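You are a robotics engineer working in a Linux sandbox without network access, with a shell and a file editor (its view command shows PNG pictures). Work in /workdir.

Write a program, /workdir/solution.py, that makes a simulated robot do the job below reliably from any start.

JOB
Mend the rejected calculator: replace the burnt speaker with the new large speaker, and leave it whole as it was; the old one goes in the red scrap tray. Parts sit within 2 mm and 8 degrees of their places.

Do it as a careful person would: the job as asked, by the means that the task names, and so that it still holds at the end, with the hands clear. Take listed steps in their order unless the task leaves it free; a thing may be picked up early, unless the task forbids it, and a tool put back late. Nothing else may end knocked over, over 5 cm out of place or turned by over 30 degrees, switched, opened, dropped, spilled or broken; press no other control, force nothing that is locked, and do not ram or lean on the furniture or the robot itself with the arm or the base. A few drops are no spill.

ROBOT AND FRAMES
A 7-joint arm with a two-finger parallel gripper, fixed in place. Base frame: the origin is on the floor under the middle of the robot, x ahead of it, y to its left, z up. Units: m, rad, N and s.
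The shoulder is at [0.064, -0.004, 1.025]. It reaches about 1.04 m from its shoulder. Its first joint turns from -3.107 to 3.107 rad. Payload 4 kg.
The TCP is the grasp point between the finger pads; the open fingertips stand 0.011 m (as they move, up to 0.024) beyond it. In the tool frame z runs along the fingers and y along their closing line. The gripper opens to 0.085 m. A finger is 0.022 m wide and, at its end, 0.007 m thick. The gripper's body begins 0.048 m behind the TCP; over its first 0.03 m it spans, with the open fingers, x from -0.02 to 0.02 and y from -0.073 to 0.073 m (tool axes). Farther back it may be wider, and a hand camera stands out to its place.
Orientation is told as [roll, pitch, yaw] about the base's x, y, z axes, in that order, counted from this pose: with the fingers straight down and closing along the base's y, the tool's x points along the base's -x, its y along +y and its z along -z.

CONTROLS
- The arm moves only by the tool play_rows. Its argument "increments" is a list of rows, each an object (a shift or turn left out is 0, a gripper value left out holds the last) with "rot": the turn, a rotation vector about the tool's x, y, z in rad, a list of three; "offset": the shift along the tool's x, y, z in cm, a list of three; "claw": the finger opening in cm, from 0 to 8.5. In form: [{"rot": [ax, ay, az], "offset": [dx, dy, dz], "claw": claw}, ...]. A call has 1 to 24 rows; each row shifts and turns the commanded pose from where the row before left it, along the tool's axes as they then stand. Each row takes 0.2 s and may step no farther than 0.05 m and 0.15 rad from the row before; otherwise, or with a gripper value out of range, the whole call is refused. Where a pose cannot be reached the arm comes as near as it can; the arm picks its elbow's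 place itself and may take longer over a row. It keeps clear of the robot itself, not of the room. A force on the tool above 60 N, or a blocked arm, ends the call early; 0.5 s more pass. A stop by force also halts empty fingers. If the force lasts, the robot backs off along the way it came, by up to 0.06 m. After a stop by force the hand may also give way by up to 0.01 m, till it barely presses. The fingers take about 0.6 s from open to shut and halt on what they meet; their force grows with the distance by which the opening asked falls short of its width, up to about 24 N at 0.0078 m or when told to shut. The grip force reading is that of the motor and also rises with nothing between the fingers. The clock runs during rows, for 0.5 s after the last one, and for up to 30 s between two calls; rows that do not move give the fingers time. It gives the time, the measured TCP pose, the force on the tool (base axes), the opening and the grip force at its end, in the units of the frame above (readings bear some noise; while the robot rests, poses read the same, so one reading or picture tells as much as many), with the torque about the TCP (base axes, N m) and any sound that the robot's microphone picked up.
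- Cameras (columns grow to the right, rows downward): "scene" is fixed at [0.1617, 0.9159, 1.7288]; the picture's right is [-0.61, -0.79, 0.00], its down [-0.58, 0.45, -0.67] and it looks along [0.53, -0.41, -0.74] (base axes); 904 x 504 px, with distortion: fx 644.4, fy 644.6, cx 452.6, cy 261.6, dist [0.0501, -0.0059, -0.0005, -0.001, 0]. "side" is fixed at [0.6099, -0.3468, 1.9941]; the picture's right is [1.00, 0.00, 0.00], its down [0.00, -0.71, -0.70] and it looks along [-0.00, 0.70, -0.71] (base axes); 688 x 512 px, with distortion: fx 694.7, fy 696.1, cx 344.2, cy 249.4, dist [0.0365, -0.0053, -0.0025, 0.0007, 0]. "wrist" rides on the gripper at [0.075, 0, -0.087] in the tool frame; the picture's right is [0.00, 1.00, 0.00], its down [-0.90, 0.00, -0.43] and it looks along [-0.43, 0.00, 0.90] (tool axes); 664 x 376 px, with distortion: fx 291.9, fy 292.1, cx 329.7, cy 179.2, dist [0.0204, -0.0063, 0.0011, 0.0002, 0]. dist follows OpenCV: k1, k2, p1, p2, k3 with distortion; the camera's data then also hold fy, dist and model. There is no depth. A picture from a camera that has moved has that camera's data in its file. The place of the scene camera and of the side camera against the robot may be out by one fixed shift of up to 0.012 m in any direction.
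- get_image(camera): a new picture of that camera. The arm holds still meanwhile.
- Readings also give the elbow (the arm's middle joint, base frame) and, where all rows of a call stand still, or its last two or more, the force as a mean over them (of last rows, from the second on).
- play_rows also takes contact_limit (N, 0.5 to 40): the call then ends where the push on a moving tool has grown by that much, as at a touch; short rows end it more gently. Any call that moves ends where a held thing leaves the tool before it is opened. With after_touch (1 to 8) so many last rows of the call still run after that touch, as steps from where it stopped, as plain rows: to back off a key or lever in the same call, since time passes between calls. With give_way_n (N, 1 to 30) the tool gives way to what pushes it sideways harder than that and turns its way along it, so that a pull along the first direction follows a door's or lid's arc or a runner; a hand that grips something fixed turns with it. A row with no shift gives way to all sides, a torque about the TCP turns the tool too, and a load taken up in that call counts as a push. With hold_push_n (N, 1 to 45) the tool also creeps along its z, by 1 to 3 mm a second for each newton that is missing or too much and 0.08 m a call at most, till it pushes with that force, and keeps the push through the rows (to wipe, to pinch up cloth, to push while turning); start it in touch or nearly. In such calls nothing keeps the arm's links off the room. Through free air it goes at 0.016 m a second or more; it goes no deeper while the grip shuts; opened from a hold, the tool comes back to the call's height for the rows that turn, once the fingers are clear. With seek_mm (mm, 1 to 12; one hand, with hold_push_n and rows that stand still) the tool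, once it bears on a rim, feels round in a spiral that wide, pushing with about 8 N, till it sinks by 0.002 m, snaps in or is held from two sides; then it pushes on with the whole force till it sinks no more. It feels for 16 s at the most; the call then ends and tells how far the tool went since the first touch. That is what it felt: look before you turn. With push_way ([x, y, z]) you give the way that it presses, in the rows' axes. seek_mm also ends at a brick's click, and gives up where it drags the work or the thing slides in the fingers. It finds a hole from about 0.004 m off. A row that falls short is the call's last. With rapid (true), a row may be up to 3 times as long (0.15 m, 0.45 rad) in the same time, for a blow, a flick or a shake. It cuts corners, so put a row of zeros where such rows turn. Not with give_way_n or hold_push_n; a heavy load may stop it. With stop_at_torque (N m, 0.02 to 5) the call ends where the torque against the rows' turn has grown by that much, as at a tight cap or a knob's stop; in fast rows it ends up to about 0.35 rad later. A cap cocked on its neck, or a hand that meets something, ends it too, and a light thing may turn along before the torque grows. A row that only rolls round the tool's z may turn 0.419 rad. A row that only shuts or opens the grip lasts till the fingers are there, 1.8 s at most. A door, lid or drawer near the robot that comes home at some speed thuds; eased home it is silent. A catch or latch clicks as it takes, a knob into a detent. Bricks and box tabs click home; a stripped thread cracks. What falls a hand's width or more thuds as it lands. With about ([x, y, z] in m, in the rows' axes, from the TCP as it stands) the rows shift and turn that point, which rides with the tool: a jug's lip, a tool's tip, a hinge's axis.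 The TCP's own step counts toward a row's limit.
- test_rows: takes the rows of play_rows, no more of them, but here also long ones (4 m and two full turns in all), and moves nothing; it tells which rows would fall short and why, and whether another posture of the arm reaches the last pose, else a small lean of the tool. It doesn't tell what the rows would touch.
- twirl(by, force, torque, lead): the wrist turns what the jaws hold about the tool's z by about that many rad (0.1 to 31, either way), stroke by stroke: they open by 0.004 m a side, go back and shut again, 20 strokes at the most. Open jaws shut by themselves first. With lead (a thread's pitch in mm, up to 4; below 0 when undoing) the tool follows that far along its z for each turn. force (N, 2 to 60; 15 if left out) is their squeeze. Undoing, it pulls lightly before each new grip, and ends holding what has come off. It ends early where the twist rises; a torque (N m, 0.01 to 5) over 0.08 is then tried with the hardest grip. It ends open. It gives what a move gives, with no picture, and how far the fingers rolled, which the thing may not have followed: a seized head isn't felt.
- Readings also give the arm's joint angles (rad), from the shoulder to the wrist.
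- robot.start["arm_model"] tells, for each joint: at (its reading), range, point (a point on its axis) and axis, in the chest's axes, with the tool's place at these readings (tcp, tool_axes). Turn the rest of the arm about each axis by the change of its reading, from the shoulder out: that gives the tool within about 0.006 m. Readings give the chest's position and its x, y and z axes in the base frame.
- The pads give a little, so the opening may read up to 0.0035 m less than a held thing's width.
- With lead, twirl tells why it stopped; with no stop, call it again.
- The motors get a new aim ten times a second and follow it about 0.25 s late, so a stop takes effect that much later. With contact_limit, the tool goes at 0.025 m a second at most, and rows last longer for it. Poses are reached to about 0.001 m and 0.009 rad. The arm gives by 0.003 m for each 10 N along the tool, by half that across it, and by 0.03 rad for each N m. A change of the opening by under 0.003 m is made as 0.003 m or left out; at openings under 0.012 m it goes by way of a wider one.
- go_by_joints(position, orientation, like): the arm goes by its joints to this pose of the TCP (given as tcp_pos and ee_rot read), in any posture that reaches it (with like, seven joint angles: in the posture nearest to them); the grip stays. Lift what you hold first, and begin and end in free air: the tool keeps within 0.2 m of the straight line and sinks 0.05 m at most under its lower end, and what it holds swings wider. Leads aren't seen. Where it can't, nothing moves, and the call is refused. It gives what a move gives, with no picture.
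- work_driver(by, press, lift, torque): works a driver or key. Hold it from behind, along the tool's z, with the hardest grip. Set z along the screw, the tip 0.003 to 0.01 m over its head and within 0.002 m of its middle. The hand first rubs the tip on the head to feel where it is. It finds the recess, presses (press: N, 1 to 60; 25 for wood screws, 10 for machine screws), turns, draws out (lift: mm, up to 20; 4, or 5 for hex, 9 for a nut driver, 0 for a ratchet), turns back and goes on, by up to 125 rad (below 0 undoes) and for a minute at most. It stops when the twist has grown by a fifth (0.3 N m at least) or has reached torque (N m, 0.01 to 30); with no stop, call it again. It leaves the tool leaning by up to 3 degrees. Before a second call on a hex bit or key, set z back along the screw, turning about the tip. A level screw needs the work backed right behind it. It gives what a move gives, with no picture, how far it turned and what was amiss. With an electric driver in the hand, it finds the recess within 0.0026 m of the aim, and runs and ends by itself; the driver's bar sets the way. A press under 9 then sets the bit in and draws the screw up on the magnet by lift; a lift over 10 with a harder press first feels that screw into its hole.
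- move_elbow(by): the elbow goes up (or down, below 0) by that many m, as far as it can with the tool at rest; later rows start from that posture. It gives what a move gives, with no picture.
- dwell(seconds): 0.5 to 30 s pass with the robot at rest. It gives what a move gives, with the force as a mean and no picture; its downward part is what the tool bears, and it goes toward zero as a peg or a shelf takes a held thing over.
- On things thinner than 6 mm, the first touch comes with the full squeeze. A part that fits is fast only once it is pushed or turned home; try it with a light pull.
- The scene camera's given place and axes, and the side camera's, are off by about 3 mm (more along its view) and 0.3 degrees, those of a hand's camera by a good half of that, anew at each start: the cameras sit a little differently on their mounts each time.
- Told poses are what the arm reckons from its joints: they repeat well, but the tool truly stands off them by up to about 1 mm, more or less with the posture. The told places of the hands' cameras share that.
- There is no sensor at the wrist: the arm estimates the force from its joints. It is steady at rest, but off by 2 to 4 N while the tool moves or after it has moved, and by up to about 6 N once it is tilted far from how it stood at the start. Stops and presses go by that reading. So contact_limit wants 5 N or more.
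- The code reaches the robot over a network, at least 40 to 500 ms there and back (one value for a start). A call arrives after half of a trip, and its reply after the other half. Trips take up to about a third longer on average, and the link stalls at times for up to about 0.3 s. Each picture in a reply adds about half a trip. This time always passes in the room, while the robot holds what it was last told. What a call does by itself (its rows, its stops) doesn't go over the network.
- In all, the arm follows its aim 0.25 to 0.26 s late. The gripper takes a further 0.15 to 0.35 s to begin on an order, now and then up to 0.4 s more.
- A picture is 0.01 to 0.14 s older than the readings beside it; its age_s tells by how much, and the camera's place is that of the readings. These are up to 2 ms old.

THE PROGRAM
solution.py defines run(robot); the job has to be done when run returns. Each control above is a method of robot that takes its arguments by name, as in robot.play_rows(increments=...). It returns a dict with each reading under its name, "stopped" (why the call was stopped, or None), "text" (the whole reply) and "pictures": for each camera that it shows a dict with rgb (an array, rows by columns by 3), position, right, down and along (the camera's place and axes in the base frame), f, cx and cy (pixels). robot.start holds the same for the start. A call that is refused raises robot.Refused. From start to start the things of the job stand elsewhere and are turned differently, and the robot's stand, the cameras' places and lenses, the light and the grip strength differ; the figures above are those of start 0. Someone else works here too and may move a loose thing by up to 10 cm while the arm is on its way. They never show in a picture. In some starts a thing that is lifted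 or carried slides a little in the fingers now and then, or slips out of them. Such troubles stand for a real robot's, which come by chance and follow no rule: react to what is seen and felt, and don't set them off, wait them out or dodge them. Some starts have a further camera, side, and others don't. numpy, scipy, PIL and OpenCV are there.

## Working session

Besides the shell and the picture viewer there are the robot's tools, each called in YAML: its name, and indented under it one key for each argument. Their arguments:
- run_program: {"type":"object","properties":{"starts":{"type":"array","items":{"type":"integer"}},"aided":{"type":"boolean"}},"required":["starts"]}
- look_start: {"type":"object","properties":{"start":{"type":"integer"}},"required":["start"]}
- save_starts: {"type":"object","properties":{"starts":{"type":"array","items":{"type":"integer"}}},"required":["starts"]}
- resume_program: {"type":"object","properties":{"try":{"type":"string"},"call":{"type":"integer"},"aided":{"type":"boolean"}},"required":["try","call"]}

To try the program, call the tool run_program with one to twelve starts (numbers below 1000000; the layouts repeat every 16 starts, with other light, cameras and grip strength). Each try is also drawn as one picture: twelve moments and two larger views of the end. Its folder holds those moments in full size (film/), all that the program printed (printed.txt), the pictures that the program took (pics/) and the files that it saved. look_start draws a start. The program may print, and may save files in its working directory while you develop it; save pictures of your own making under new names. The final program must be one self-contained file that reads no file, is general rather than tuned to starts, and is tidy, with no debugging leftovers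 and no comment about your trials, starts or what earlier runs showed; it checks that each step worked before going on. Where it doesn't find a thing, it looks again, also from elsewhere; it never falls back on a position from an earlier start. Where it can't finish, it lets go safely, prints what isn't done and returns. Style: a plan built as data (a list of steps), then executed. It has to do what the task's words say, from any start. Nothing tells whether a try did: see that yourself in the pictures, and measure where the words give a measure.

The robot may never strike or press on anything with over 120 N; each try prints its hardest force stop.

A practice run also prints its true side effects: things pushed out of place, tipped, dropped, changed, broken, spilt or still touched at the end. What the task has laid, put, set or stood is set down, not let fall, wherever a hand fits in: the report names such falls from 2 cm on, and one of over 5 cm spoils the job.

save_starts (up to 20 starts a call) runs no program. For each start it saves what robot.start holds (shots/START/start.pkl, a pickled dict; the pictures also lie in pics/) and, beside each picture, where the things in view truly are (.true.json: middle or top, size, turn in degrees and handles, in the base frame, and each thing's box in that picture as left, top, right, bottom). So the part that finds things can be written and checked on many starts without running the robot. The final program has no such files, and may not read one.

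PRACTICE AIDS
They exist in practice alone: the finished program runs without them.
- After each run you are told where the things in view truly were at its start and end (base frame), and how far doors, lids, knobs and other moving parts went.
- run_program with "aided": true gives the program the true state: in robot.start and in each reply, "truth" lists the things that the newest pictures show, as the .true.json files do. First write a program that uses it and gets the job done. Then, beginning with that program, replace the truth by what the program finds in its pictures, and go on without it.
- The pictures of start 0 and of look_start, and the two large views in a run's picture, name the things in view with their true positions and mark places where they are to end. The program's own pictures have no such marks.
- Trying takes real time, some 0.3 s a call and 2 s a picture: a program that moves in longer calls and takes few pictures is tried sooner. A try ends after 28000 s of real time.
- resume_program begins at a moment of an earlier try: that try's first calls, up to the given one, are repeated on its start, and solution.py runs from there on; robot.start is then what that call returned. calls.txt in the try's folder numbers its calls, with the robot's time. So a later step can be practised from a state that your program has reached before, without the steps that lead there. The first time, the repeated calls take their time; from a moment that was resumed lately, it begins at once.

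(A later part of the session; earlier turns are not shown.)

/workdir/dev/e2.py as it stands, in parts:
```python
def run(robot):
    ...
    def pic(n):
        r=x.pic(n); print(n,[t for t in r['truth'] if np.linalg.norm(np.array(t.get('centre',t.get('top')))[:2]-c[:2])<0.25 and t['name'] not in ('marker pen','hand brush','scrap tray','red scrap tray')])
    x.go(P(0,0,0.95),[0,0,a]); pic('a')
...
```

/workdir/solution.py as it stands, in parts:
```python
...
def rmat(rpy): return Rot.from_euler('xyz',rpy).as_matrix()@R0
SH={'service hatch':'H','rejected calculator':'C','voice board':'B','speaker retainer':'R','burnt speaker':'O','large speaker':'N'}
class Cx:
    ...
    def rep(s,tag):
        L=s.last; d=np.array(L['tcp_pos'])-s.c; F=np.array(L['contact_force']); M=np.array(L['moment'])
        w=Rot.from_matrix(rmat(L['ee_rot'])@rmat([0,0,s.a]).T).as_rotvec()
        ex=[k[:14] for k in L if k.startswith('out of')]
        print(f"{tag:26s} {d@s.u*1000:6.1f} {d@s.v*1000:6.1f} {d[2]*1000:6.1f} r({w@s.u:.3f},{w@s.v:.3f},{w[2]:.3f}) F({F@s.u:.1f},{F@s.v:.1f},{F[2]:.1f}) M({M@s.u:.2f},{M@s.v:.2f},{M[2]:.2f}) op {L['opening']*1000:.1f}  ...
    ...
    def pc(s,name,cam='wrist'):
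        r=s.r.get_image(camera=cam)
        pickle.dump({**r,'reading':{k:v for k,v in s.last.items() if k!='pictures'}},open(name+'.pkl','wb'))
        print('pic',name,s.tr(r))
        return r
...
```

View /workdir/pics/z.png

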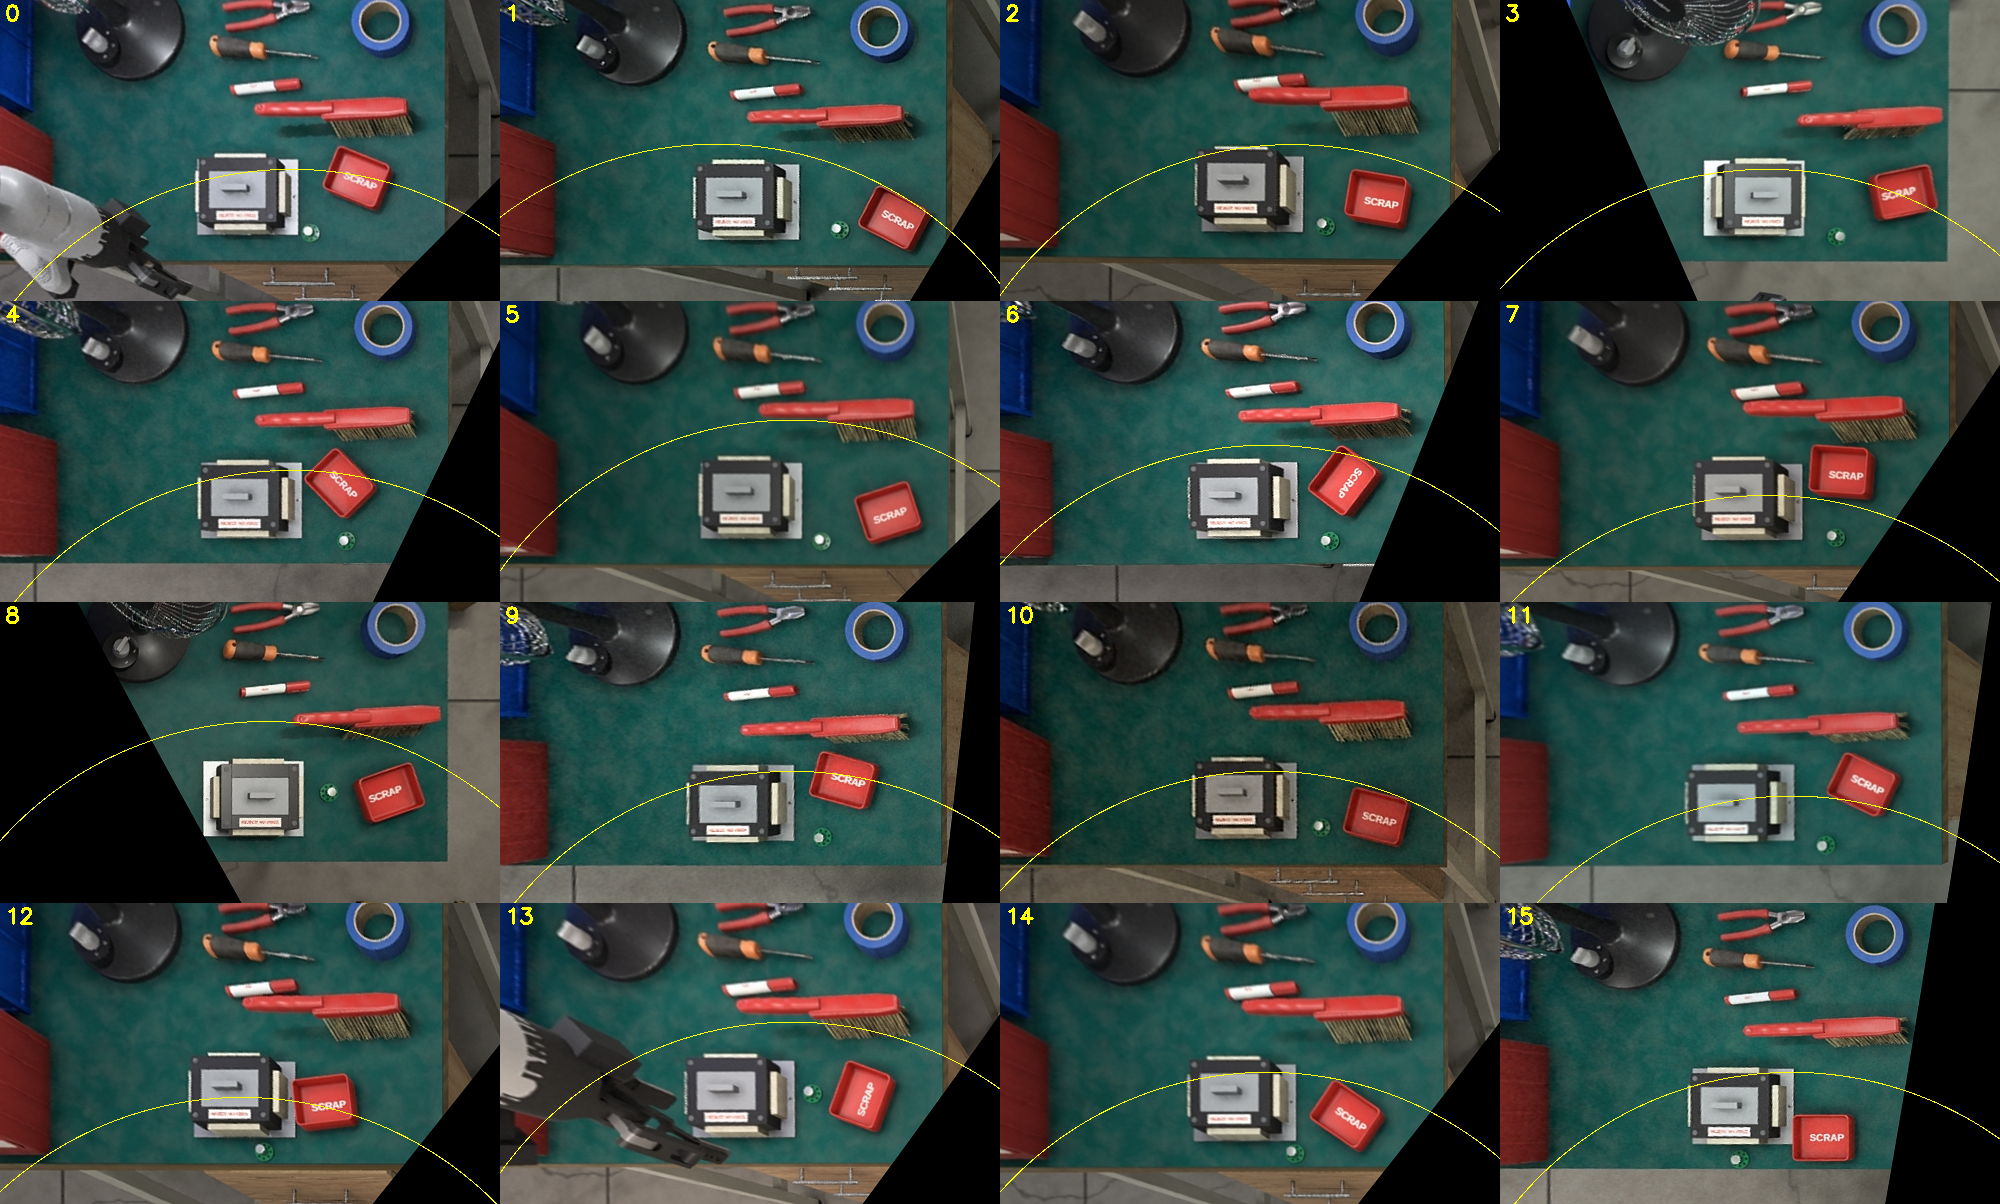

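```bash
cd /workdir; cat > dev/aided.py <<'EOF'
import numpy as np, pickle
from scipy.spatial.transform import Rotation as Rot
DOWN=np.diag([-1.,1,-1]); UP=np.array([0,0,1.])
SH={'service hatch':'H','rejected calculator':'C','voice board':'B','speaker retainer':'R','burnt speaker':'O','large speaker':'N','scrap tray':'T','red scrap tray':'T'}
def wrap(a): return (a+np.pi)%(2*np.pi)-np.pi
def Rz(a): return Rot.from_rotvec([0,0,a]).as_matrix()
class Arm:
    def __init__(s,robot):
        s.r=robot; s.L=robot.start; s.sh=np.array([0.06,0,1.025]); s.sync(); s.T={}; s.upd(s.L); s.watch='C'; s.n=0
        s.c=np.array(s.T['H']['centre'])*[1,1,0]; s.a=np.radians(-45); s.u=Rz(s.a)[:,0]; s.v=Rz(s.a)[:,1]
    def upd(s,r):
        s.vis=set()
        for t in r.get('truth',[]):
            if t['name'] in SH: s.T[SH[t['name']]]=t; s.vis.add(SH[t['name']])
    def meas(s): return np.array(s.L['tcp_pos']),Rot.from_euler('xyz',s.L['ee_rot']).as_matrix()@DOWN
    def sync(s): s.p,s.R=s.meas()
    def az(s,p): return np.arctan2(p[1]-s.sh[1],p[0]-s.sh[0])
    def split(s,R):
        M=R@DOWN; ax=np.cross(UP,M[:,2]); n=np.linalg.norm(ax)
        t=ax/n*np.arctan2(n,M[2,2]) if n>1e-9 else np.zeros(3)
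        Y=Rot.from_rotvec(-t).as_matrix()@M
        return np.arctan2(Y[1,0],Y[0,0]),t
    def ori(s,yaw,tilt=(0,0,0)): return Rot.from_rotvec(tilt).as_matrix()@Rz(yaw)@DOWN
    def lean(s,p,yaw):
        a=s.az(p); ax=np.array([np.sin(a),-np.cos(a),0])
        for t in np.radians(np.arange(0,45,1.)):
            R=s.ori(yaw,ax*t)
            if np.linalg.norm(p-0.3095*R[:,2]-s.sh)<0.728: break
        return R
    def tr(s):
        o=''
        for k in s.watch:
            if k in s.vis:
                t=s.T[k]; d=np.array(t.get('centre',t.get('top')))-s.c
                o+=f" {k}({d@s.u*1000:.0f},{d@s.v*1000:.0f},{d[2]*1000:.0f},y{t['yaw']+45:.0f},t{t.get('tilt')})"
        return o
    def rep(s,tag):
        L=s.L; s.upd(L); d=np.array(L['tcp_pos'])-s.c; F=np.array(L['contact_force'])
        ex=[k[:14] for k in L if k.startswith('out of')]
        print(f"{s.n:3d} {L['t']:5.1f} {tag:10s} {d@s.u*1000:6.1f} {d@s.v*1000:6.1f} {d[2]*1000:6.1f} F({F@s.u:.1f},{F@s.v:.1f},{F[2]:.1f}) op {L['opening']*1000:.1f} {L['grasp_force']}",(L['stopped'] or '')[:70],ex or '',L.get('heard',''),s.tr())
    def go(s,p,R=None,claw=None,step=0.04,hold=0,tag='go',**kw):
        p=np.array(p,float); R=s.R if R is None else R
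        y0,t0=s.split(s.R); y1,t1=s.split(R)
        q7=s.L['joint angles'][6]; want=wrap(np.pi+y1-s.az(p))-q7+s.az(p)-s.az(s.p)
        dy=want+wrap(y1-y0-want)
        n=max(1,int(np.ceil(max(np.linalg.norm(p-s.p)/step,(abs(dy)+np.linalg.norm(t1-t0))/0.14)-1e-6)))
        rows=[];Rc=s.R;d=(p-s.p)/n
        for i in range(1,n+1):
            Rn=s.ori(y0+dy*i/n,t0+(t1-t0)*i/n)
            row={'rot':list(Rot.from_matrix(Rc.T@Rn).as_rotvec()),'offset':list(Rc.T@d*100)}
            if claw is not None: row['claw']=claw*100
            rows.append(row); Rc=Rn
        rows+=[{'offset':[0,0,0]}]*hold
        for i in range(0,len(rows),24):
            s.L=s.r.play_rows(increments=rows[i:i+24],**kw); s.n+=1
            short=s.L['stopped'] or any(k.startswith('out of') for k in s.L)
            if short: break
        s.rep(tag)
        if short:
            if 'row\'s line' in (s.L['stopped'] or '') and abs(dy)<0.01:
                e=d/np.linalg.norm(d); s.p=s.p+e*((s.meas()[0]-s.p)@e); s.R=R
            else: s.sync()
        else: s.p,s.R=p,R
        return s.L
    def claw(s,w):
        s.L=s.r.play_rows(increments=[{'claw':w*100}]); s.n+=1; s.rep(f'claw{w*1000:.0f}')
    def pc(s,name,cam='wrist'):
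        r=s.r.get_image(camera=cam); s.n+=1; s.upd(r)
        pickle.dump({**r,'reading':{k:v for k,v in s.L.items() if k!='pictures'}},open(name+'.pkl','wb'))
        print(s.n,'pic',name,s.tr())
    def P(s,u,v,z): return s.c+u*s.u+v*s.v+z*UP
    def at(s,k,z): return np.array(s.T[k].get('centre',s.T[k].get('top')))*[1,1,0]+z*UP
class Lost(Exception): pass
PARTS={'H':dict(w=0.012,op=0.028,seat=0.8245,table=0.7885),'B':dict(w=0.016,op=0.028,seat=0.8135,table=0.7875),'R':dict(w=0.028,op=0.039,seat=0.7995,table=0.7855)}
def run(robot):
    x=Arm(robot); a=x.a
    print('start q7',robot.start['joint angles'])
    def held(k):
        if x.L['opening']<0.008 or x.L['stopped'] and 'force' not in x.L['stopped']:
            print(x.L['text']); x.r.dwell(seconds=1); x.n+=1; x.pc('lost_a'); x.pc('lost_s','scene'); x.go(x.p*[1,1,0]+0.88*UP,claw=0.085); x.pc('lost_b'); raise Lost()
    def lean(p,yaw,**k): return x.go(p,x.lean(p,yaw),**k)
    try:
        lean(x.P(0.02,-0.02,1.0),a); x.pc('s0')
        lean(x.P(-0.2,-0.06,1.0),a); x.pc('s1')
        lean(x.P(0.2,-0.04,1.0),a); x.pc('s2')
        lean(x.P(0,0,0.87),a); x.pc('c0')
        lean(x.P(0,-0.02,0.86),a-np.pi/2); x.pc('c1')
        lean(x.P(0,0,0.87),a-np.pi); x.pc('c2')
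        spots={'H':(-0.146,-0.06),'B':(-0.212,-0.066),'R':(-0.264,-0.082)}
        for k in 'HBR':
            p=PARTS[k]; x.watch='C'+k; z=p['seat']
            x.go(x.P(0,0,0.85),x.ori(a),claw=p['op']); x.pc(k+'0')
            x.go(x.P(0,0,z),step=0.01,hold=1); x.claw(0); x.pc(k+'1')
            x.go(x.P(0,0.008,z),step=0.004,tag='side')
            for j in range(2,16,2):
                L=x.go(x.P(0,0.008,z+j/1000),tag='pull')
                if 'heard' in L: break
            x.go(x.P(0,0,z+j/1000)); x.go(x.P(0,0,z+0.03),step=0.01); held(k); x.pc(k+'2')
            if x.T['C']['centre'][2]>0.79: print('CASE CAME'); return
            x.go(x.P(0,0,0.845)); held(k)
            x.go(x.P(*spots[k],0.845),x.ori(a-np.pi/2),step=0.03,tag='carry'); held(k)
            x.go(x.P(*spots[k],p['table']+0.01),step=0.02); held(k); x.pc(k+'3')
            x.go(x.P(*spots[k],p['table']-0.004),step=0.004,tag='set'); 
            x.go(x.P(*spots[k],x.L['tcp_pos'][2]-0.0005)); x.claw(p['op'])
            x.go(x.P(*spots[k],0.845)); x.pc(k+'4')
        x.watch='CONT'
        x.go(x.P(0,0,0.845),x.ori(a),claw=0.03); x.pc('O0')
        x.go(x.P(0,0,0.7985),step=0.01,hold=1); x.claw(0); x.pc('O1')
        x.go(x.P(0,0,0.845),step=0.015); held('O'); x.pc('O2')
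        lean(x.at('T',0.845),a,step=0.03,tag='carry'); held('O'); x.pc('O3')
        p=x.at('T',0.845); lean(p,a); held('O')
        x.go(x.at('T',0.80),step=0.02); held('O'); x.go(x.at('T',0.785),step=0.003,contact_limit=6); x.claw(0.03); x.go(p); x.pc('O4')
        y=a-np.pi/2*(abs((x.at('N',0)-x.c)@x.u)<0.1)
        lean(x.at('N',0.86),y); x.pc('N0')
        x.go(x.at('N',0.825),x.ori(y)); x.pc('N1')
        x.go(x.at('N',0.825)); x.go(x.at('N',0.7885),step=0.01,hold=1); x.claw(0); x.pc('N2')
        x.go(x.p*[1,1,0]+0.845*UP,step=0.02); held('N')
        x.go(x.P(0,0,0.845),x.ori(a),step=0.03,tag='carry'); held('N'); x.go(x.P(0,0,0.812),step=0.015,hold=1); held('N'); x.pc('N3')
        x.go(x.P(0,0,0.7945),step=0.003); x.go(x.P(0,0,x.L['tcp_pos'][2])); x.claw(0.03); x.go(x.P(0,0,0.845)); x.pc('N4')
        for k in 'RBH':
            p=PARTS[k]; x.watch='C'+k; z=p['seat']
            x.go(x.P(*spots[k],0.845),x.ori(a-np.pi/2),claw=p['op']); x.pc(k+'5')
            x.go(x.at(k,0.82),x.ori(np.radians(x.T[k]['yaw']))); x.pc(k+'6')
            x.go(x.at(k,0.82)); x.go(x.at(k,p['table']),step=0.01,hold=1); x.claw(0)
            x.go(x.p*[1,1,0]+0.845*UP,step=0.02); held(k)
            x.go(x.P(0,0,0.845),x.ori(a),step=0.03,tag='carry'); held(k); x.go(x.P(0,0,z+0.013),step=0.015,hold=1); held(k); x.pc(k+'7')
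            x.go(x.P(0,0,z-0.003),step=0.003,tag='insert'); x.pc(k+'8')
            if x.L['tcp_pos'][2]>z+0.0035: print('NOT IN'); return
            for j in range(9,30,3):
                L=x.go(x.P(0,0,z-j/1000),step=0.003,tag='press')
                if 'heard' in L: break
            x.go(x.P(0,0,z),step=0.01); x.claw(p['op']); x.go(x.P(0,0,0.845)); x.pc(k+'9')
        print('DONE')
    except Lost: print('LOST')
EOF
cp dev/aided.py solution.py
```

```text
(no output)
```

run_program:
  starts: [1,7,10,11,12,15]
  aided: true

```text
start 1: the program ran to its end; ended at 150 s after 126 calls; force stops 0; side effects: rp retainer is still touched; picture: runs/012_start1/film.png
truly, at the start (base frame, m): large speaker middle [0.623, 0.212, 0.767], turned -28.0 degrees; service hatch middle [0.534, 0.378, 0.804], turned -45.0 degrees; red scrap tray top [0.718, 0.143, 0.764], turned -72.0 degrees; rejected calculator middle [0.534, 0.378, 0.783], turned -45.0 degrees; red reject bin middle [0.212, 0.707, 0.822], turned -45.0 degrees
truly, at the end (base frame, m): large speaker middle [0.535, 0.379, 0.777], turned -28.0 degrees; speaker retainer middle [0.534, 0.381, 0.789], turned -45.0 degrees; voice board middle [0.337, 0.482, 0.765], turned -135.0 degrees; service hatch middle [0.387, 0.439, 0.768], turned -135.0 degrees; burnt speaker middle [0.717, 0.144, 0.771], turned -46.0 degrees; red scrap tray top [0.718, 0.143, 0.764], turned -72.0 degrees; rejected calculator middle [0.534, 0.378, 0.783], turned -45.0 degrees; marker pen middle [0.714, 0.502, 0.769], turned -39.0 degrees; hand brush middle [0.771, 0.346, 0.799], turned -42.0 degrees; cross screwdriver middle [0.764, 0.552, 0.775], turned -49.0 degrees; scrap tray middle [0.718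, 0.143, 0.772], turned -72.0 degrees; top drawer unit drawer middle [0.617, 0.49, 0.503], slid to 0.0 (shut 0.0, open 0.455); pliers middle [0.816, 0.601, 0.768], turned -37.0 degrees; desk fan speed dial middle [0.544, 0.766, 0.807], turned to 0.0 degrees (shut 0.0, open 120.0); desk fan middle [0.613, 0.779, 0.959], turned -80.0 degrees; masking tape middle [0.962, 0.424, 0.772], turned -45.0 degrees
truly, parts that move: desk fan vanes turns from 0 (shut) to 180 (open) degrees: 0 at the start, 0 to 0 on the way, 0 at the end; desk fan speed dial turns from 0 (shut) to 120 (open) degrees: 0 at the start, 0 to 0 on the way, 0 at the end; top drawer unit drawer slides from 0 (shut) to 455 (open) mm: 0 at the start, 0 to 0 on the way, 0 at the end
y-27,t0)
104 pic N2  C(-1,-1,783,y0,t0) O(295,-36,771,y-1,t0) N(180,-54,767,y17,t0) T(296,-36,772,y-27,t0)
105 124.1 go          179.8  -54.9  844.5 F(0.3,0.6,-0.9) op 18.0 33.0     C(-1,-1,783,y0,t0) O(295,-36,771,y-1,t0) N(180,-54,824,y17,t0) T(296,-36,772,y-27,t0)
106 126.2 carry        -0.7   -0.7  844.9 F(1.8,-1.6,-1.3) op 18.0 33.0     C(-1,-1,783,y0,t0) O(295,-36,771,y-1,t0) N(0,-1,824,y17,t0) T(296,-36,772,y-27,t0)
107 127.6 go           -0.7   -0.8  812.2 F(1.6,-2.1,-0.2) op 18.0 33.2     C(-1,-1,783,y0,t0) O(295,-36,771,y-1,t0) N(0,0,791,y17,t0) T(296,-36,772,y-27,t0)
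108 pic N3  C(-1,-1,783,y0,t0) N(0,0,791,y17,t0) T(296,-36,772,y-27,t0)
109 129.8 go           -0.3   -0.1  798.6 F(0.1,-3.4,8.1) op 18.0 33.4     C(-1,-1,783,y0,t0) N(0,0,777,y17,t0) T(296,-36,772,y-27,t0)
110 130.6 go           -0.3   -0.1  798.6 F(0.4,-1.5,1.8) op 18.0 33.0     C(-1,-1,783,y0,t0) N(0,0,777,y17,t0) T(296,-36,772,y-27,t0)
111 131.9 claw30       -0.2   -0.2  798.5 F(0.3,-1.7,1.2) op 30.4 0.0     C(-1,-1,783,y0,t0) N(0,0,777,y17,t0) T(296,-36,772,y-27,t0)
112 133.0 go           -1.1   -0.6  844.8 F(2.3,-0.3,-1.4) op 30.4 0.0     C(-1,-1,783,y0,t0) N(0,0,777,y17,t0) T(296,-36,772,y-27,t0)
113 pic N4  C(-1,-1,783,y0,t0) N(0,0,777,y17,t0) T(296,-36,772,y-27,t0)
114 136.3 go         -264.8  -82.5  844.7 F(2.5,-0.1,-0.1) op 39.2 0.1     C(-1,-1,783,y0,t0)
115 pic R5  C(-1,-1,783,y0,t0) R(-264,-83,765,y-90,t0)
116 137.4 go         -265.0  -83.8  820.6 F(2.1,-0.9,0.1) op 39.2 0.1     C(-1,-1,783,y0,t0) R(-264,-83,765,y-90,t0)
117 pic R6  C(-1,-1,783,y0,t0) R(-264,-83,765,y-90,t0)
118 138.6 go         -265.0  -84.1  820.5 F(2.1,-0.6,-0.3) op 39.2 0.2     C(-1,-1,783,y0,t0) R(-264,-83,765,y-90,t0)
119 140.2 go         -264.7  -83.9  785.6 F(-0.0,0.1,0.1) op 39.2 0.1     C(-1,-1,783,y0,t0) R(-264,-83,765,y-90,t0)
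120 141.5 claw0      -264.7  -83.9  785.9 F(0.1,0.2,0.4) op 28.1 32.7     C(-1,-1,783,y0,t0) R(-265,-83,765,y-90,t0)
121 142.8 go         -265.7  -84.3  845.5 F(1.3,0.6,-1.4) op 28.1 32.2     C(-1,-1,783,y0,t0) R(-266,-83,825,y-90,t0)
122 145.9 carry        -0.4   -0.2  844.5 F(0.8,-3.5,0.0) op 28.1 33.0     C(-1,-1,783,y0,t0) R(-2,-1,824,y0,t0)
123 147.3 go           -0.6   -0.1  812.9 F(0.8,-1.8,2.2) op 28.1 33.3     C(-1,-1,783,y0,t0) R(-2,-1,792,y0,t0)
124 pic R7  C(-1,-1,783,y0,t0) R(-3,-0,792,y0,t0)
125 149.5 insert       -1.1    2.2  809.4 F(0.3,-6.9,19.3) op 28.1 32.9     C(0,0,783,y0,t0) R(-2,2,789,y0,t1)
126 pic R8  C(0,0,783,y0,t0) R(-2,2,789,y0,t1)
NOT IN

start 7: the program ran to its end; ended at 192 s after 164 calls; force stops 0; side effects: none; picture: runs/012_start7/film.png
truly, at the start (base frame, m): large speaker middle [0.601, 0.352, 0.767], turned 114.0 degrees; service hatch middle [0.534, 0.52, 0.804], turned -45.0 degrees; red scrap tray top [0.703, 0.424, 0.764], turned -49.0 degrees
truly, at the end (base frame, m): large speaker middle [0.533, 0.519, 0.777], turned 114.0 degrees; service hatch middle [0.533, 0.52, 0.804], turned -45.0 degrees; burnt speaker middle [0.705, 0.425, 0.771], turned -45.0 degrees; red scrap tray top [0.703, 0.424, 0.764], turned -49.0 degrees; rejected calculator middle [0.533, 0.52, 0.783], turned -45.0 degrees; scrap tray middle [0.703, 0.424, 0.772], turned -49.0 degrees; marker pen middle [0.714, 0.644, 0.769], turned -39.0 degrees; hand brush middle [0.771, 0.488, 0.799], turned -42.0 degrees; cross screwdriver middle [0.763, 0.693, 0.775], turned -49.0 degrees; pliers middle [0.816, 0.743, 0.768], turned -37.0 degrees; top drawer unit drawer middle [0.617, 0.631, 0.503], slid to 0.0 (shut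 0.0, open 0.455); desk fan speed dial middle [0.543, 0.908, 0.807], turned to 0.0 degrees (shut 0.0, open 120.0); desk fan middle [0.613, 0.92, 0.959], turned -80.0 degrees; desk fan vanes middle [0.572, 0.913, 1.025], turned to 0.0 degrees (shut 0.0, open 180.0); masking tape middle [0.961, 0.566, 0.772], turned -45.0 degrees
truly, parts that move: desk fan vanes turns from 0 (shut) to 180 (open) degrees: 0 at the start, 0 to 0 on the way, 0 at the end; desk fan speed dial turns from 0 (shut) to 120 (open) degrees: 0 at the start, 0 to 0 on the way, 0 at the end; top drawer unit drawer slides from 0 (shut) to 455 (open) mm: 0 at the start, 0 to 0 on the way, 0 at the end
     C(1,-1,783,y0,t0) B(0,0,792,y0,t0)
140 165.4 press         1.6    0.1  813.3 F(0.6,-3.5,16.5) op 15.9 40.8   snap  C(0,0,783,y0,t0) B(0,0,791,y0,t0)
141 166.4 go            1.6   -0.5  813.3 F(0.2,-0.4,2.3) op 15.9 40.5     C(1,-1,783,y0,t0) B(1,-1,791,y0,t0)
142 167.7 claw28        1.6   -0.5  813.2 F(0.4,0.3,1.2) op 28.1 0.1     C(1,-1,783,y0,t0) B(1,-1,791,y0,t0)
143 168.5 go            1.3   -0.8  844.3 F(0.4,0.4,0.7) op 27.5 0.0     C(1,-1,783,y0,t0) B(1,-1,791,y0,t0)
144 pic B9  C(1,-1,783,y0,t0) B(1,-1,791,y0,t0)
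145 171.8 go         -144.0  -60.2  845.2 F(1.8,1.2,-0.1) op 27.5 0.0     C(1,-1,783,y0,t0) H(-145,-60,768,y-90,t0)
146 pic H5  C(1,-1,783,y0,t0) H(-145,-60,768,y-90,t0)
147 172.9 go         -143.5  -60.0  820.2 F(-0.4,-0.1,0.4) op 28.1 0.1     C(1,-1,783,y0,t0) H(-145,-60,768,y-90,t0)
148 pic H6  C(1,-1,783,y0,t0) H(-145,-60,768,y-90,t0)
149 173.9 go         -143.4  -60.4  819.7 F(-0.3,-0.1,0.6) op 28.1 0.1     C(1,-1,783,y0,t0) H(-145,-60,768,y-90,t0)
150 175.6 go         -143.2  -61.3  788.1 F(-0.1,0.6,1.4) op 27.5 0.0     C(1,-1,783,y0,t0) H(-145,-60,768,y-90,t0)
151 177.0 claw0      -143.3  -61.2  788.5 F(0.4,0.6,1.2) op 11.9 41.0     C(1,-1,783,y0,t0) H(-144,-60,768,y-90,t0)
152 178.3 go         -143.0  -61.9  844.6 F(1.1,0.6,-0.2) op 11.9 40.6     C(1,-1,783,y0,t0) H(-144,-60,824,y-90,t0)
153 181.3 carry         2.1   -0.6  845.4 F(-0.6,0.8,0.3) op 11.9 40.5     C(1,-1,783,y0,t0) H(1,-1,825,y0,t0)
154 182.4 go            1.6   -0.6  836.7 F(-0.0,1.1,1.0) op 11.9 40.9     C(1,-1,783,y0,t0) H(-1,-1,817,y0,t0)
155 pic H7  C(1,-1,783,y0,t0) H(-1,-1,817,y0,t0)
156 184.4 insert        1.6   -0.5  825.4 F(0.1,-0.7,5.7) op 11.9 41.0     C(1,-1,783,y0,t0) H(-1,-1,805,y0,t0)
157 pic H8  C(1,-1,783,y0,t0) H(-1,-1,805,y0,t0)
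158 185.7 press         1.7    0.0  825.2 F(0.4,-3.7,13.1) op 11.9 41.0     C(1,-1,783,y0,t0) H(0,0,805,y0,t0)
159 186.5 press         1.7    0.0  825.1 F(1.0,-4.5,16.2) op 11.9 40.8     C(0,0,783,y0,t0) H(0,0,805,y0,t0)
160 187.4 press         1.8    0.1  824.2 F(0.8,-6.0,18.5) op 11.9 40.5   snap  C(0,0,783,y0,t0) H(0,0,804,y0,t0)
161 189.2 go            1.2   -0.5  824.5 F(0.8,1.3,-0.1) op 11.9 41.2     C(-1,-1,783,y0,t0) H(-1,-1,804,y0,t0)
162 190.6 claw28        0.7   -1.1  824.5 F(-0.6,-0.7,0.7) op 27.5 0.2     C(-1,-1,783,y0,t0) H(-1,-1,804,y0,t0)
163 191.4 go            1.0   -1.8  843.5 F(-0.0,0.6,-0.6) op 27.5 0.0     C(-1,-1,783,y0,t0) H(-1,-1,804,y0,t0)
164 pic H9  C(-1,-1,783,y0,t0) H(-1,-1,804,y0,t0)
DONE

start 10: the program ran to its end; ended at 30 s after 32 calls; force stops 0; side effects: none; picture: runs/012_start10/film.png
truly, at the start (base frame, m): large speaker middle [0.565, 0.343, 0.767], turned -70.0 degrees; service hatch middle [0.498, 0.485, 0.804], turned -45.0 degrees; red scrap tray top [0.659, 0.272, 0.764], turned -59.0 degrees
truly, at the end (base frame, m): large speaker middle [0.565, 0.343, 0.767], turned -70.0 degrees; service hatch middle [0.498, 0.485, 0.804], turned -45.0 degrees; red scrap tray top [0.659, 0.272, 0.764], turned -59.0 degrees; scrap tray middle [0.659, 0.272, 0.772], turned -59.0 degrees; rejected calculator middle [0.498, 0.485, 0.783], turned -45.0 degrees; hand brush middle [0.735, 0.453, 0.799], turned -42.0 degrees; marker pen middle [0.679, 0.608, 0.769], turned -39.0 degrees; cross screwdriver middle [0.728, 0.658, 0.775], turned -49.0 degrees
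6 -144.8 1018.6 F(-0.5,0.8,0.6) op 28.4 0.0  ['out of reach, ']   C(0,0,783,y0,t0) H(0,0,804,y0,t0)
14 pic H0  C(0,0,783,y0,t0) H(0,0,804,y0,t0)
 15  13.3 go          134.1 -143.1 1017.2 F(1.0,1.6,1.1) op 28.4 0.1  ['out of reach, ']   C(0,0,783,y0,t0) H(0,0,804,y0,t0)
 16  14.7 claw0       133.9 -143.3 1017.2 F(0.9,1.2,-0.4) op 0.0 30.0     C(0,0,783,y0,t0) H(0,0,804,y0,t0)
17 pic H1  C(0,0,783,y0,t0) H(0,0,804,y0,t0)
 18  16.4 side        132.5 -140.4 1012.9 F(1.2,2.1,-0.7) op 0.0 29.7  ['out of reach, ']   C(0,0,783,y0,t0) H(0,0,804,y0,t0)
 19  17.4 pull        132.7 -140.8 1011.8 F(0.7,0.6,0.4) op 0.0 30.2  ['out of reach, ']   C(0,0,783,y0,t0) H(0,0,804,y0,t0)
 20  18.3 pull        132.1 -139.9 1010.8 F(-0.2,1.5,0.0) op 0.0 30.1  ['out of reach, ']   C(0,0,783,y0,t0) H(0,0,804,y0,t0)
 21  19.2 pull        132.0 -139.9 1010.8 F(-0.4,1.5,0.3) op 0.0 29.6  ['out of reach, ']   C(0,0,783,y0,t0) H(0,0,804,y0,t0)
 22  20.2 pull        131.2 -139.2 1009.8 F(1.3,2.0,-0.5) op 0.0 29.2  ['out of reach, ']   C(0,0,783,y0,t0) H(0,0,804,y0,t0)
 23  21.2 pull        131.5 -137.2 1009.0 F(1.3,2.8,-0.3) op 0.0 29.6  ['out of reach, ']   C(0,0,783,y0,t0) H(0,0,804,y0,t0)
 24  22.2 pull        131.5 -137.1 1007.9 F(-0.1,2.3,-1.1) op 0.0 29.9  ['out of reach, ']   C(0,0,783,y0,t0) H(0,0,804,y0,t0)
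 25  23.2 pull        131.7 -135.8 1007.0 F(0.2,2.5,0.5) op 0.0 29.5  ['out of reach, ']   C(0,0,783,y0,t0) H(0,0,804,y0,t0)
 26  24.1 go          131.5 -134.5 1005.9 F(0.1,1.1,-0.8) op 0.0 29.6  ['out of reach, ']   C(0,0,783,y0,t0) H(0,0,804,y0,t0)
 27  25.1 go          131.4 -134.5 1006.1 F(0.4,1.3,-0.6) op 0.0 30.0  ['out of reach, ']   C(0,0,783,y0,t0) H(0,0,804,y0,t0)
t: 25.1
tcp_pos: [0.4958, 0.297, 1.0061]
ee_rot: [0.049, 0.009, -0.607]
contact_force: [1.2, 0.6, -0.6]
moment: [-0.08, 0.37, 0.27]
opening: 0.0
grasp_force: 30.0
joint angles: [3.061, -0.935, 1.635, 1.319, 0.944, 1.618, 1.286]
elbow: [0.3948, -0.0151, 1.2799]
out of reach, approached as far as the arm can: row 1 (row 1: joint 1 at its end (1 is at the shoulder); short by 0.009 m and 0.0 rad)
joints allow a turn about the tool's z of: [4.363, -1.745]
chest position: [-0.0, 0.0001, 1.0248]
chest axes: [[1.0, 0.0, 0.0], [0.0, 1.0, 0.0], [0.0, 0.0, 1.0]]
29 pic lost_a  C(0,0,783,y0,t0) H(0,0,804,y0,t0)
30 pic lost_s  C(0,0,783,y0,t0) H(0,0,804,y0,t0)
 31  29.3 go          131.2 -133.9  879.0 F(1.1,2.0,-0.3) op 84.8 0.0     C(0,0,783,y0,t0) H(0,0,804,y0,t0)
32 pic lost_b  C(0,0,783,y0,t0) H(0,0,804,y0,t0)
LOST

start 11: the program ran to its end; ended at 206 s after 163 calls; force stops 0; side effects: rp hatch is still touched; picture: runs/012_start11/film.png
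truly, at the start (base frame, m): large speaker middle [0.553, 0.381, 0.767], turned -6.0 degrees; service hatch middle [0.498, 0.555, 0.804], turned -45.0 degrees; red scrap tray top [0.696, 0.406, 0.764], turned -71.0 degrees
truly, at the end (base frame, m): large speaker middle [0.499, 0.554, 0.777], turned -6.0 degrees; service hatch middle [0.499, 0.555, 0.805], turned -45.0 degrees; burnt speaker middle [0.698, 0.407, 0.771], turned -44.0 degrees; red scrap tray top [0.696, 0.406, 0.764], turned -71.0 degrees; rejected calculator middle [0.498, 0.555, 0.783], turned -45.0 degrees; marker pen middle [0.679, 0.679, 0.769], turned -39.0 degrees; scrap tray middle [0.696, 0.406, 0.772], turned -71.0 degrees; hand brush middle [0.735, 0.523, 0.799], turned -42.0 degrees; cross screwdriver middle [0.728, 0.729, 0.775], turned -49.0 degrees; top drawer unit drawer middle [0.581, 0.667, 0.503], slid to 0.0 (shut 0.0, open 0.455); pliers middle [0.781, 0.779, 0.768], turned -37.0 degrees; desk fan speed dial middle [0.508, 0.943, 0.807], turned to 0.0 degrees (shut 0.0, open 120.0); desk fan middle [0.577, 0.956, 0.959], turned -80.0 degrees; masking tape middle [0.926, 0.601, 0.772], turned -45.0 degrees; desk fan vanes middle [0.536, 0.948, 1.025], turned to 0.0 degrees (shut 0.0, open 180.0)
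truly, parts that move: desk fan vanes turns from 0 (shut) to 180 (open) degrees: 0 at the start, 0 to 0 on the way, 0 at the end; desk fan speed dial turns from 0 (shut) to 120 (open) degrees: 0 at the start, 0 to 0 on the way, 0 at the end; top drawer unit drawer slides from 0 (shut) to 455 (open) mm: 0 at the start, 0 to 0 on the way, 0 at the end
90,t0)
138 173.7 claw0      -209.8  -63.7  787.2 F(0.8,-0.2,2.0) op 16.0 44.0     C(0,0,783,y0,t0) B(-210,-64,765,y-90,t0)
139 175.0 go         -209.9  -64.2  844.3 F(-0.8,-0.3,-0.8) op 16.0 44.1     C(0,0,783,y0,t0) B(-209,-65,822,y-90,t0)
140 178.2 carry         1.0   -0.6  844.6 F(-1.8,-0.8,-0.8) op 16.0 44.1     C(0,0,783,y0,t0) B(1,0,821,y0,t0)
141 179.6 go            1.6   -0.2  827.0 F(0.4,-0.6,-0.5) op 16.0 43.6     C(0,0,783,y0,t0) B(3,0,803,y0,t0)
142 pic B7  C(0,0,783,y0,t0) B(2,-1,803,y0,t0)
143 181.9 insert        0.2   -0.2  815.7 F(-1.8,-1.4,9.6) op 16.0 44.2     C(0,0,783,y0,t0) B(1,0,792,y0,t0)
144 pic B8  C(0,0,783,y0,t0) B(1,0,792,y0,t0)
145 183.5 press         0.3    0.1  815.3 F(-1.5,-4.7,15.9) op 16.0 44.5     C(0,0,783,y0,t0) B(1,1,792,y0,t1)
146 184.4 press        -0.1   -0.0  814.6 F(-2.6,-6.4,18.8) op 16.0 43.2   snap  C(0,0,783,y0,t0) B(0,0,791,y0,t0)
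147 185.6 go           -0.1   -0.0  814.6 F(-3.1,-0.4,4.7) op 16.0 43.5     C(0,0,783,y0,t0) B(0,0,791,y0,t0)
148 187.4 claw28       -0.1   -0.0  814.5 F(-0.6,-0.0,1.5) op 27.7 0.0     C(0,0,783,y0,t0) B(0,0,791,y0,t0)
149 188.3 go            1.4   -0.1  844.3 F(-0.3,-1.7,1.5) op 27.7 0.1     C(0,0,783,y0,t0) B(0,0,791,y0,t0)
150 pic B9  C(0,0,783,y0,t0) B(0,0,791,y0,t0)
151 192.0 go         -144.8  -60.1  844.4 F(-1.2,-0.8,-0.1) op 27.7 0.0     C(0,0,783,y0,t0) H(-146,-59,768,y-90,t0)
152 pic H5  C(0,0,783,y0,t0) H(-146,-59,768,y-90,t0)
153 193.4 go         -144.6  -59.5  819.8 F(-1.1,-1.1,-0.6) op 27.7 0.0     C(0,0,783,y0,t0) H(-146,-59,768,y-90,t0)
154 pic H6  C(0,0,783,y0,t0) H(-146,-59,768,y-90,t0)
155 194.7 go         -144.2  -59.5  819.6 F(0.4,-1.6,-0.2) op 27.7 0.1     C(0,0,783,y0,t0) H(-146,-59,768,y-90,t0)
156 196.5 go         -143.8  -59.5  788.2 F(-1.4,-0.7,0.6) op 27.7 0.2     C(0,0,783,y0,t0) H(-146,-59,768,y-90,t0)
157 197.8 claw0      -143.9  -59.6  788.4 F(-2.3,-1.3,0.9) op 12.1 43.6     C(0,0,783,y0,t0) H(-144,-59,768,y-90,t0)
158 199.2 go         -144.0  -59.5  844.1 F(-1.2,-0.4,-2.2) op 12.1 43.7     C(0,0,783,y0,t0) H(-144,-59,824,y-90,t0)
159 202.3 carry         0.8   -0.5  844.7 F(-1.3,0.1,-1.1) op 12.1 44.1     C(0,0,783,y0,t0) H(0,0,822,y0,t0)
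160 203.6 go            1.1   -0.1  837.0 F(-1.6,-0.7,1.0) op 12.1 43.7     C(0,0,783,y0,t0) H(0,0,814,y0,t0)
161 pic H7  C(0,0,783,y0,t0) H(0,0,814,y0,t0)
162 205.9 insert        1.1    0.2  828.1 F(0.0,-2.4,9.1) op 12.1 43.8     C(0,0,783,y0,t0) H(1,1,805,y0,t0)
163 pic H8  C(0,0,783,y0,t0) H(1,1,805,y0,t0)
NOT IN

start 12: the program ran to its end; ended at 243 s after 166 calls; force stops 0; side effects: none; picture: runs/012_start12/film.png
truly, at the start (base frame, m): large speaker middle [0.523, 0.384, 0.767], turned -47.0 degrees; service hatch middle [0.569, 0.485, 0.804], turned -45.0 degrees; red scrap tray top [0.678, 0.358, 0.764], turned -38.0 degrees
truly, at the end (base frame, m): large speaker middle [0.57, 0.485, 0.777], turned 43.0 degrees; service hatch middle [0.569, 0.485, 0.804], turned -45.0 degrees; burnt speaker middle [0.679, 0.358, 0.771], turned -45.0 degrees; red scrap tray top [0.678, 0.358, 0.764], turned -38.0 degrees; rejected calculator middle [0.569, 0.485, 0.783], turned -45.0 degrees; scrap tray middle [0.678, 0.358, 0.772], turned -38.0 degrees; marker pen middle [0.749, 0.608, 0.769], turned -39.0 degrees; hand brush middle [0.806, 0.453, 0.799], turned -42.0 degrees; cross screwdriver middle [0.799, 0.658, 0.775], turned -49.0 degrees; pliers middle [0.851, 0.708, 0.768], turned -37.0 degrees; top drawer unit drawer middle [0.652, 0.596, 0.503], slid to 0.0 (shut 0.0, open 0.455); desk fan speed dial middle [0.579, 0.873, 0.807], turned to 0.0 degrees (shut 0.0, open 120.0); desk fan middle [0.648, 0.885, 0.959], turned -80.0 degrees; desk fan vanes middle [0.607, 0.878, 1.025], turned to 0.0 degrees (shut 0.0, open 180.0); masking tape middle [0.997, 0.531, 0.772], turned -45.0 degrees
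truly, parts that move: desk fan vanes turns from 0 (shut) to 180 (open) degrees: 0 at the start, 0 to 0 on the way, 0 at the end; desk fan speed dial turns from 0 (shut) to 120 (open) degrees: 0 at the start, 0 to 0 on the way, 0 at the end; top drawer unit drawer slides from 0 (shut) to 455 (open) mm: 0 at the start, 0 to 0 on the way, 0 at the end
 815.3 F(0.9,-9.5,16.4) op 16.1 29.4     C(0,0,783,y0,t0) B(0,0,792,y0,t0)
142 210.6 press         0.2   -0.1  814.2 F(1.1,-11.8,19.6) op 16.1 29.3   snap  C(0,0,783,y0,t0) B(0,0,791,y0,t0)
143 211.9 go            0.3   -0.1  814.2 F(0.8,-2.8,0.5) op 16.1 30.2     C(0,0,783,y0,t0) B(0,0,791,y0,t0)
144 213.4 claw28        0.4   -0.1  814.3 F(0.6,-1.8,-0.3) op 27.9 0.0     C(0,0,783,y0,t0) B(0,0,791,y0,t0)
145 214.5 go            1.1   -0.1  845.0 F(1.1,-0.6,-1.7) op 27.9 0.1     C(0,0,783,y0,t0) B(0,0,791,y0,t0)
146 pic B9  C(0,0,783,y0,t0) B(0,0,791,y0,t0)
147 218.4 go         -144.5  -60.1  846.2 F(1.0,-1.3,-1.3) op 27.9 0.1     C(0,0,783,y0,t0) H(-146,-60,768,y-90,t0)
148 pic H5  C(0,0,783,y0,t0) H(-146,-60,768,y-90,t0)
149 220.3 go         -145.9  -60.3  820.4 F(0.8,-2.1,-0.3) op 27.9 0.1     C(0,0,783,y0,t0) H(-146,-60,768,y-90,t0)
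150 pic H6  C(0,0,783,y0,t0) H(-146,-60,768,y-90,t0)
151 222.0 go         -145.8  -60.4  820.3 F(0.8,-2.1,-0.1) op 27.9 0.0     C(0,0,783,y0,t0) H(-146,-60,768,y-90,t0)
152 223.9 go         -145.9  -60.4  788.4 F(0.6,-2.3,-1.8) op 27.9 0.0     C(0,0,783,y0,t0) H(-146,-60,768,y-90,t0)
153 225.4 claw0      -145.8  -60.2  788.9 F(1.0,-1.8,-2.2) op 12.1 29.5     C(0,0,783,y0,t0) H(-146,-60,768,y-90,t0)
154 226.9 go         -145.2  -60.2  845.8 F(0.3,-1.1,-1.5) op 12.1 29.9     C(0,0,783,y0,t0) H(-146,-59,825,y-90,t0)
155 230.4 carry         1.1   -0.2  845.0 F(-0.5,-1.5,-1.4) op 12.1 29.4     C(0,0,783,y0,t0) H(0,0,824,y0,t0)
156 231.7 go            0.1   -0.2  838.0 F(0.0,-0.6,-2.2) op 12.1 29.7     C(0,0,783,y0,t0) H(0,0,817,y0,t0)
157 pic H7  C(0,0,783,y0,t0) H(0,0,817,y0,t0)
158 234.4 insert        0.5    0.2  826.0 F(0.3,-1.7,3.8) op 12.1 29.8     C(0,0,783,y0,t0) H(0,0,805,y0,t0)
159 pic H8  C(0,0,783,y0,t0) H(0,0,805,y0,t0)
160 236.3 press         0.6    0.4  825.8 F(0.1,-5.8,11.4) op 12.1 29.5     C(0,0,783,y0,t0) H(0,0,805,y0,t0)
161 237.4 press         0.6    0.4  825.8 F(0.0,-7.5,15.1) op 12.1 30.1     C(0,0,783,y0,t0) H(0,0,805,y0,t0)
162 238.5 press         0.8   -0.1  824.9 F(0.9,-9.8,18.8) op 12.1 29.6   snap  C(0,0,783,y0,t0) H(0,0,804,y0,t0)
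163 239.8 go            0.8   -0.1  824.9 F(0.7,-1.4,-0.3) op 12.1 29.3     C(0,0,783,y0,t0) H(0,0,804,y0,t0)
164 241.3 claw28        0.7    0.0  824.8 F(0.4,-0.6,-0.8) op 27.9 0.1     C(0,0,783,y0,t0) H(0,0,804,y0,t0)
165 242.4 go            1.5   -0.2  844.9 F(0.8,0.2,0.0) op 27.9 0.0     C(0,0,783,y0,t0) H(0,0,804,y0,t0)
166 pic H9  C(0,0,783,y0,t0) H(0,0,804,y0,t0)
DONE

start 15: the program ran to its end; ended at 22 s after 32 calls; force stops 0; side effects: none; picture: runs/012_start15/film.png
truly, at the start (base frame, m): large speaker middle [0.383, 0.45, 0.767], turned 50.0 degrees; service hatch middle [0.463, 0.52, 0.804], turned -45.0 degrees; red scrap tray top [0.537, 0.359, 0.764], turned -45.0 degrees
truly, at the end (base frame, m): large speaker middle [0.383, 0.45, 0.767], turned 50.0 degrees; service hatch middle [0.463, 0.52, 0.804], turned -45.0 degrees; red scrap tray top [0.537, 0.359, 0.764], turned -45.0 degrees; scrap tray middle [0.537, 0.359, 0.772], turned -45.0 degrees; rejected calculator middle [0.463, 0.52, 0.783], turned -45.0 degrees; hand brush middle [0.7, 0.488, 0.799], turned -42.0 degrees; marker pen middle [0.643, 0.643, 0.769], turned -39.0 degrees
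161.6 1043.1 F(0.4,1.0,-0.7) op 28.1 0.1  ['out of reach, ']   C(0,0,783,y0,t0) H(0,0,804,y0,t0)
14 pic H0  C(0,0,783,y0,t0) H(0,0,804,y0,t0)
 15   9.6 go          161.4 -159.7 1041.9 F(0.4,1.5,-1.2) op 28.1 0.1  ['out of reach, ']   C(0,0,783,y0,t0) H(0,0,804,y0,t0)
 16  10.8 claw0       161.7 -159.7 1042.0 F(0.1,1.3,-0.8) op 0.0 29.5     C(0,0,783,y0,t0) H(0,0,804,y0,t0)
17 pic H1  C(0,0,783,y0,t0) H(0,0,804,y0,t0)
 18  12.1 side        158.9 -157.8 1036.2 F(0.5,0.6,-1.0) op 0.0 28.8  ['out of reach, ']   C(0,0,783,y0,t0) H(0,0,804,y0,t0)
 19  12.8 pull        159.0 -156.0 1034.8 F(0.6,0.8,-0.8) op 0.0 28.6  ['out of reach, ']   C(0,0,783,y0,t0) H(0,0,804,y0,t0)
 20  13.6 pull        159.4 -153.9 1033.4 F(0.1,0.6,-1.1) op 0.0 28.7  ['out of reach, ']   C(0,0,783,y0,t0) H(0,0,804,y0,t0)
 21  14.3 pull        159.1 -152.9 1032.4 F(0.1,0.6,-0.9) op 0.0 28.9  ['out of reach, ']   C(0,0,783,y0,t0) H(0,0,804,y0,t0)
 22  15.1 pull        158.8 -150.6 1031.5 F(0.2,0.9,-1.3) op 0.0 29.0  ['out of reach, ']   C(0,0,783,y0,t0) H(0,0,804,y0,t0)
 23  15.9 pull        158.9 -150.0 1031.1 F(0.8,1.5,-1.5) op 0.0 29.1  ['out of reach, ']   C(0,0,783,y0,t0) H(0,0,804,y0,t0)
 24  16.7 pull        159.2 -148.7 1030.0 F(0.5,1.8,-1.5) op 0.0 29.0  ['out of reach, ']   C(0,0,783,y0,t0) H(0,0,804,y0,t0)
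 25  17.4 pull        158.4 -147.8 1028.8 F(0.1,1.9,-1.8) op 0.0 29.2  ['out of reach, ']   C(0,0,783,y0,t0) H(0,0,804,y0,t0)
 26  18.2 go          158.7 -146.8 1028.8 F(-0.1,1.6,-2.3) op 0.0 28.3  ['out of reach, ']   C(0,0,783,y0,t0) H(0,0,804,y0,t0)
 27  19.0 go          157.5 -146.7 1028.1 F(0.4,1.6,-2.2) op 0.0 28.6  ['out of reach, ']   C(0,0,783,y0,t0) H(0,0,804,y0,t0)
t: 19.0
tcp_pos: [0.4706, 0.3049, 1.0281]
ee_rot: [0.066, 0.005, -0.555]
contact_force: [1.4, 0.9, -2.2]
moment: [-0.05, 0.23, -0.01]
opening: 0.0
grasp_force: 28.6
joint angles: [3.058, -0.857, 1.646, 1.353, 0.869, 1.59, 1.314]
elbow: [0.374, -0.014, 1.3048]
out of reach, approached as far as the arm can: row 1 (row 1: joint 1 at its end (1 is at the shoulder); short by 0.009 m and 0.0 rad)
joints allow a turn about the tool's z of: [4.363, -1.745]
chest position: [0.0001, -0.0, 1.0248]
chest axes: [[1.0, 0.0, 0.0], [0.0, 1.0, 0.0], [0.0, 0.0, 1.0]]
29 pic lost_a  C(0,0,783,y0,t0) H(0,0,804,y0,t0)
30 pic lost_s  C(0,0,783,y0,t0) H(0,0,804,y0,t0)
 31  22.1 go          157.5 -146.7  880.2 F(-0.1,1.3,-1.4) op 85.3 0.1     C(0,0,783,y0,t0) H(0,0,804,y0,t0)
32 pic lost_b  C(0,0,783,y0,t0) H(0,0,804,y0,t0)
LOST
```

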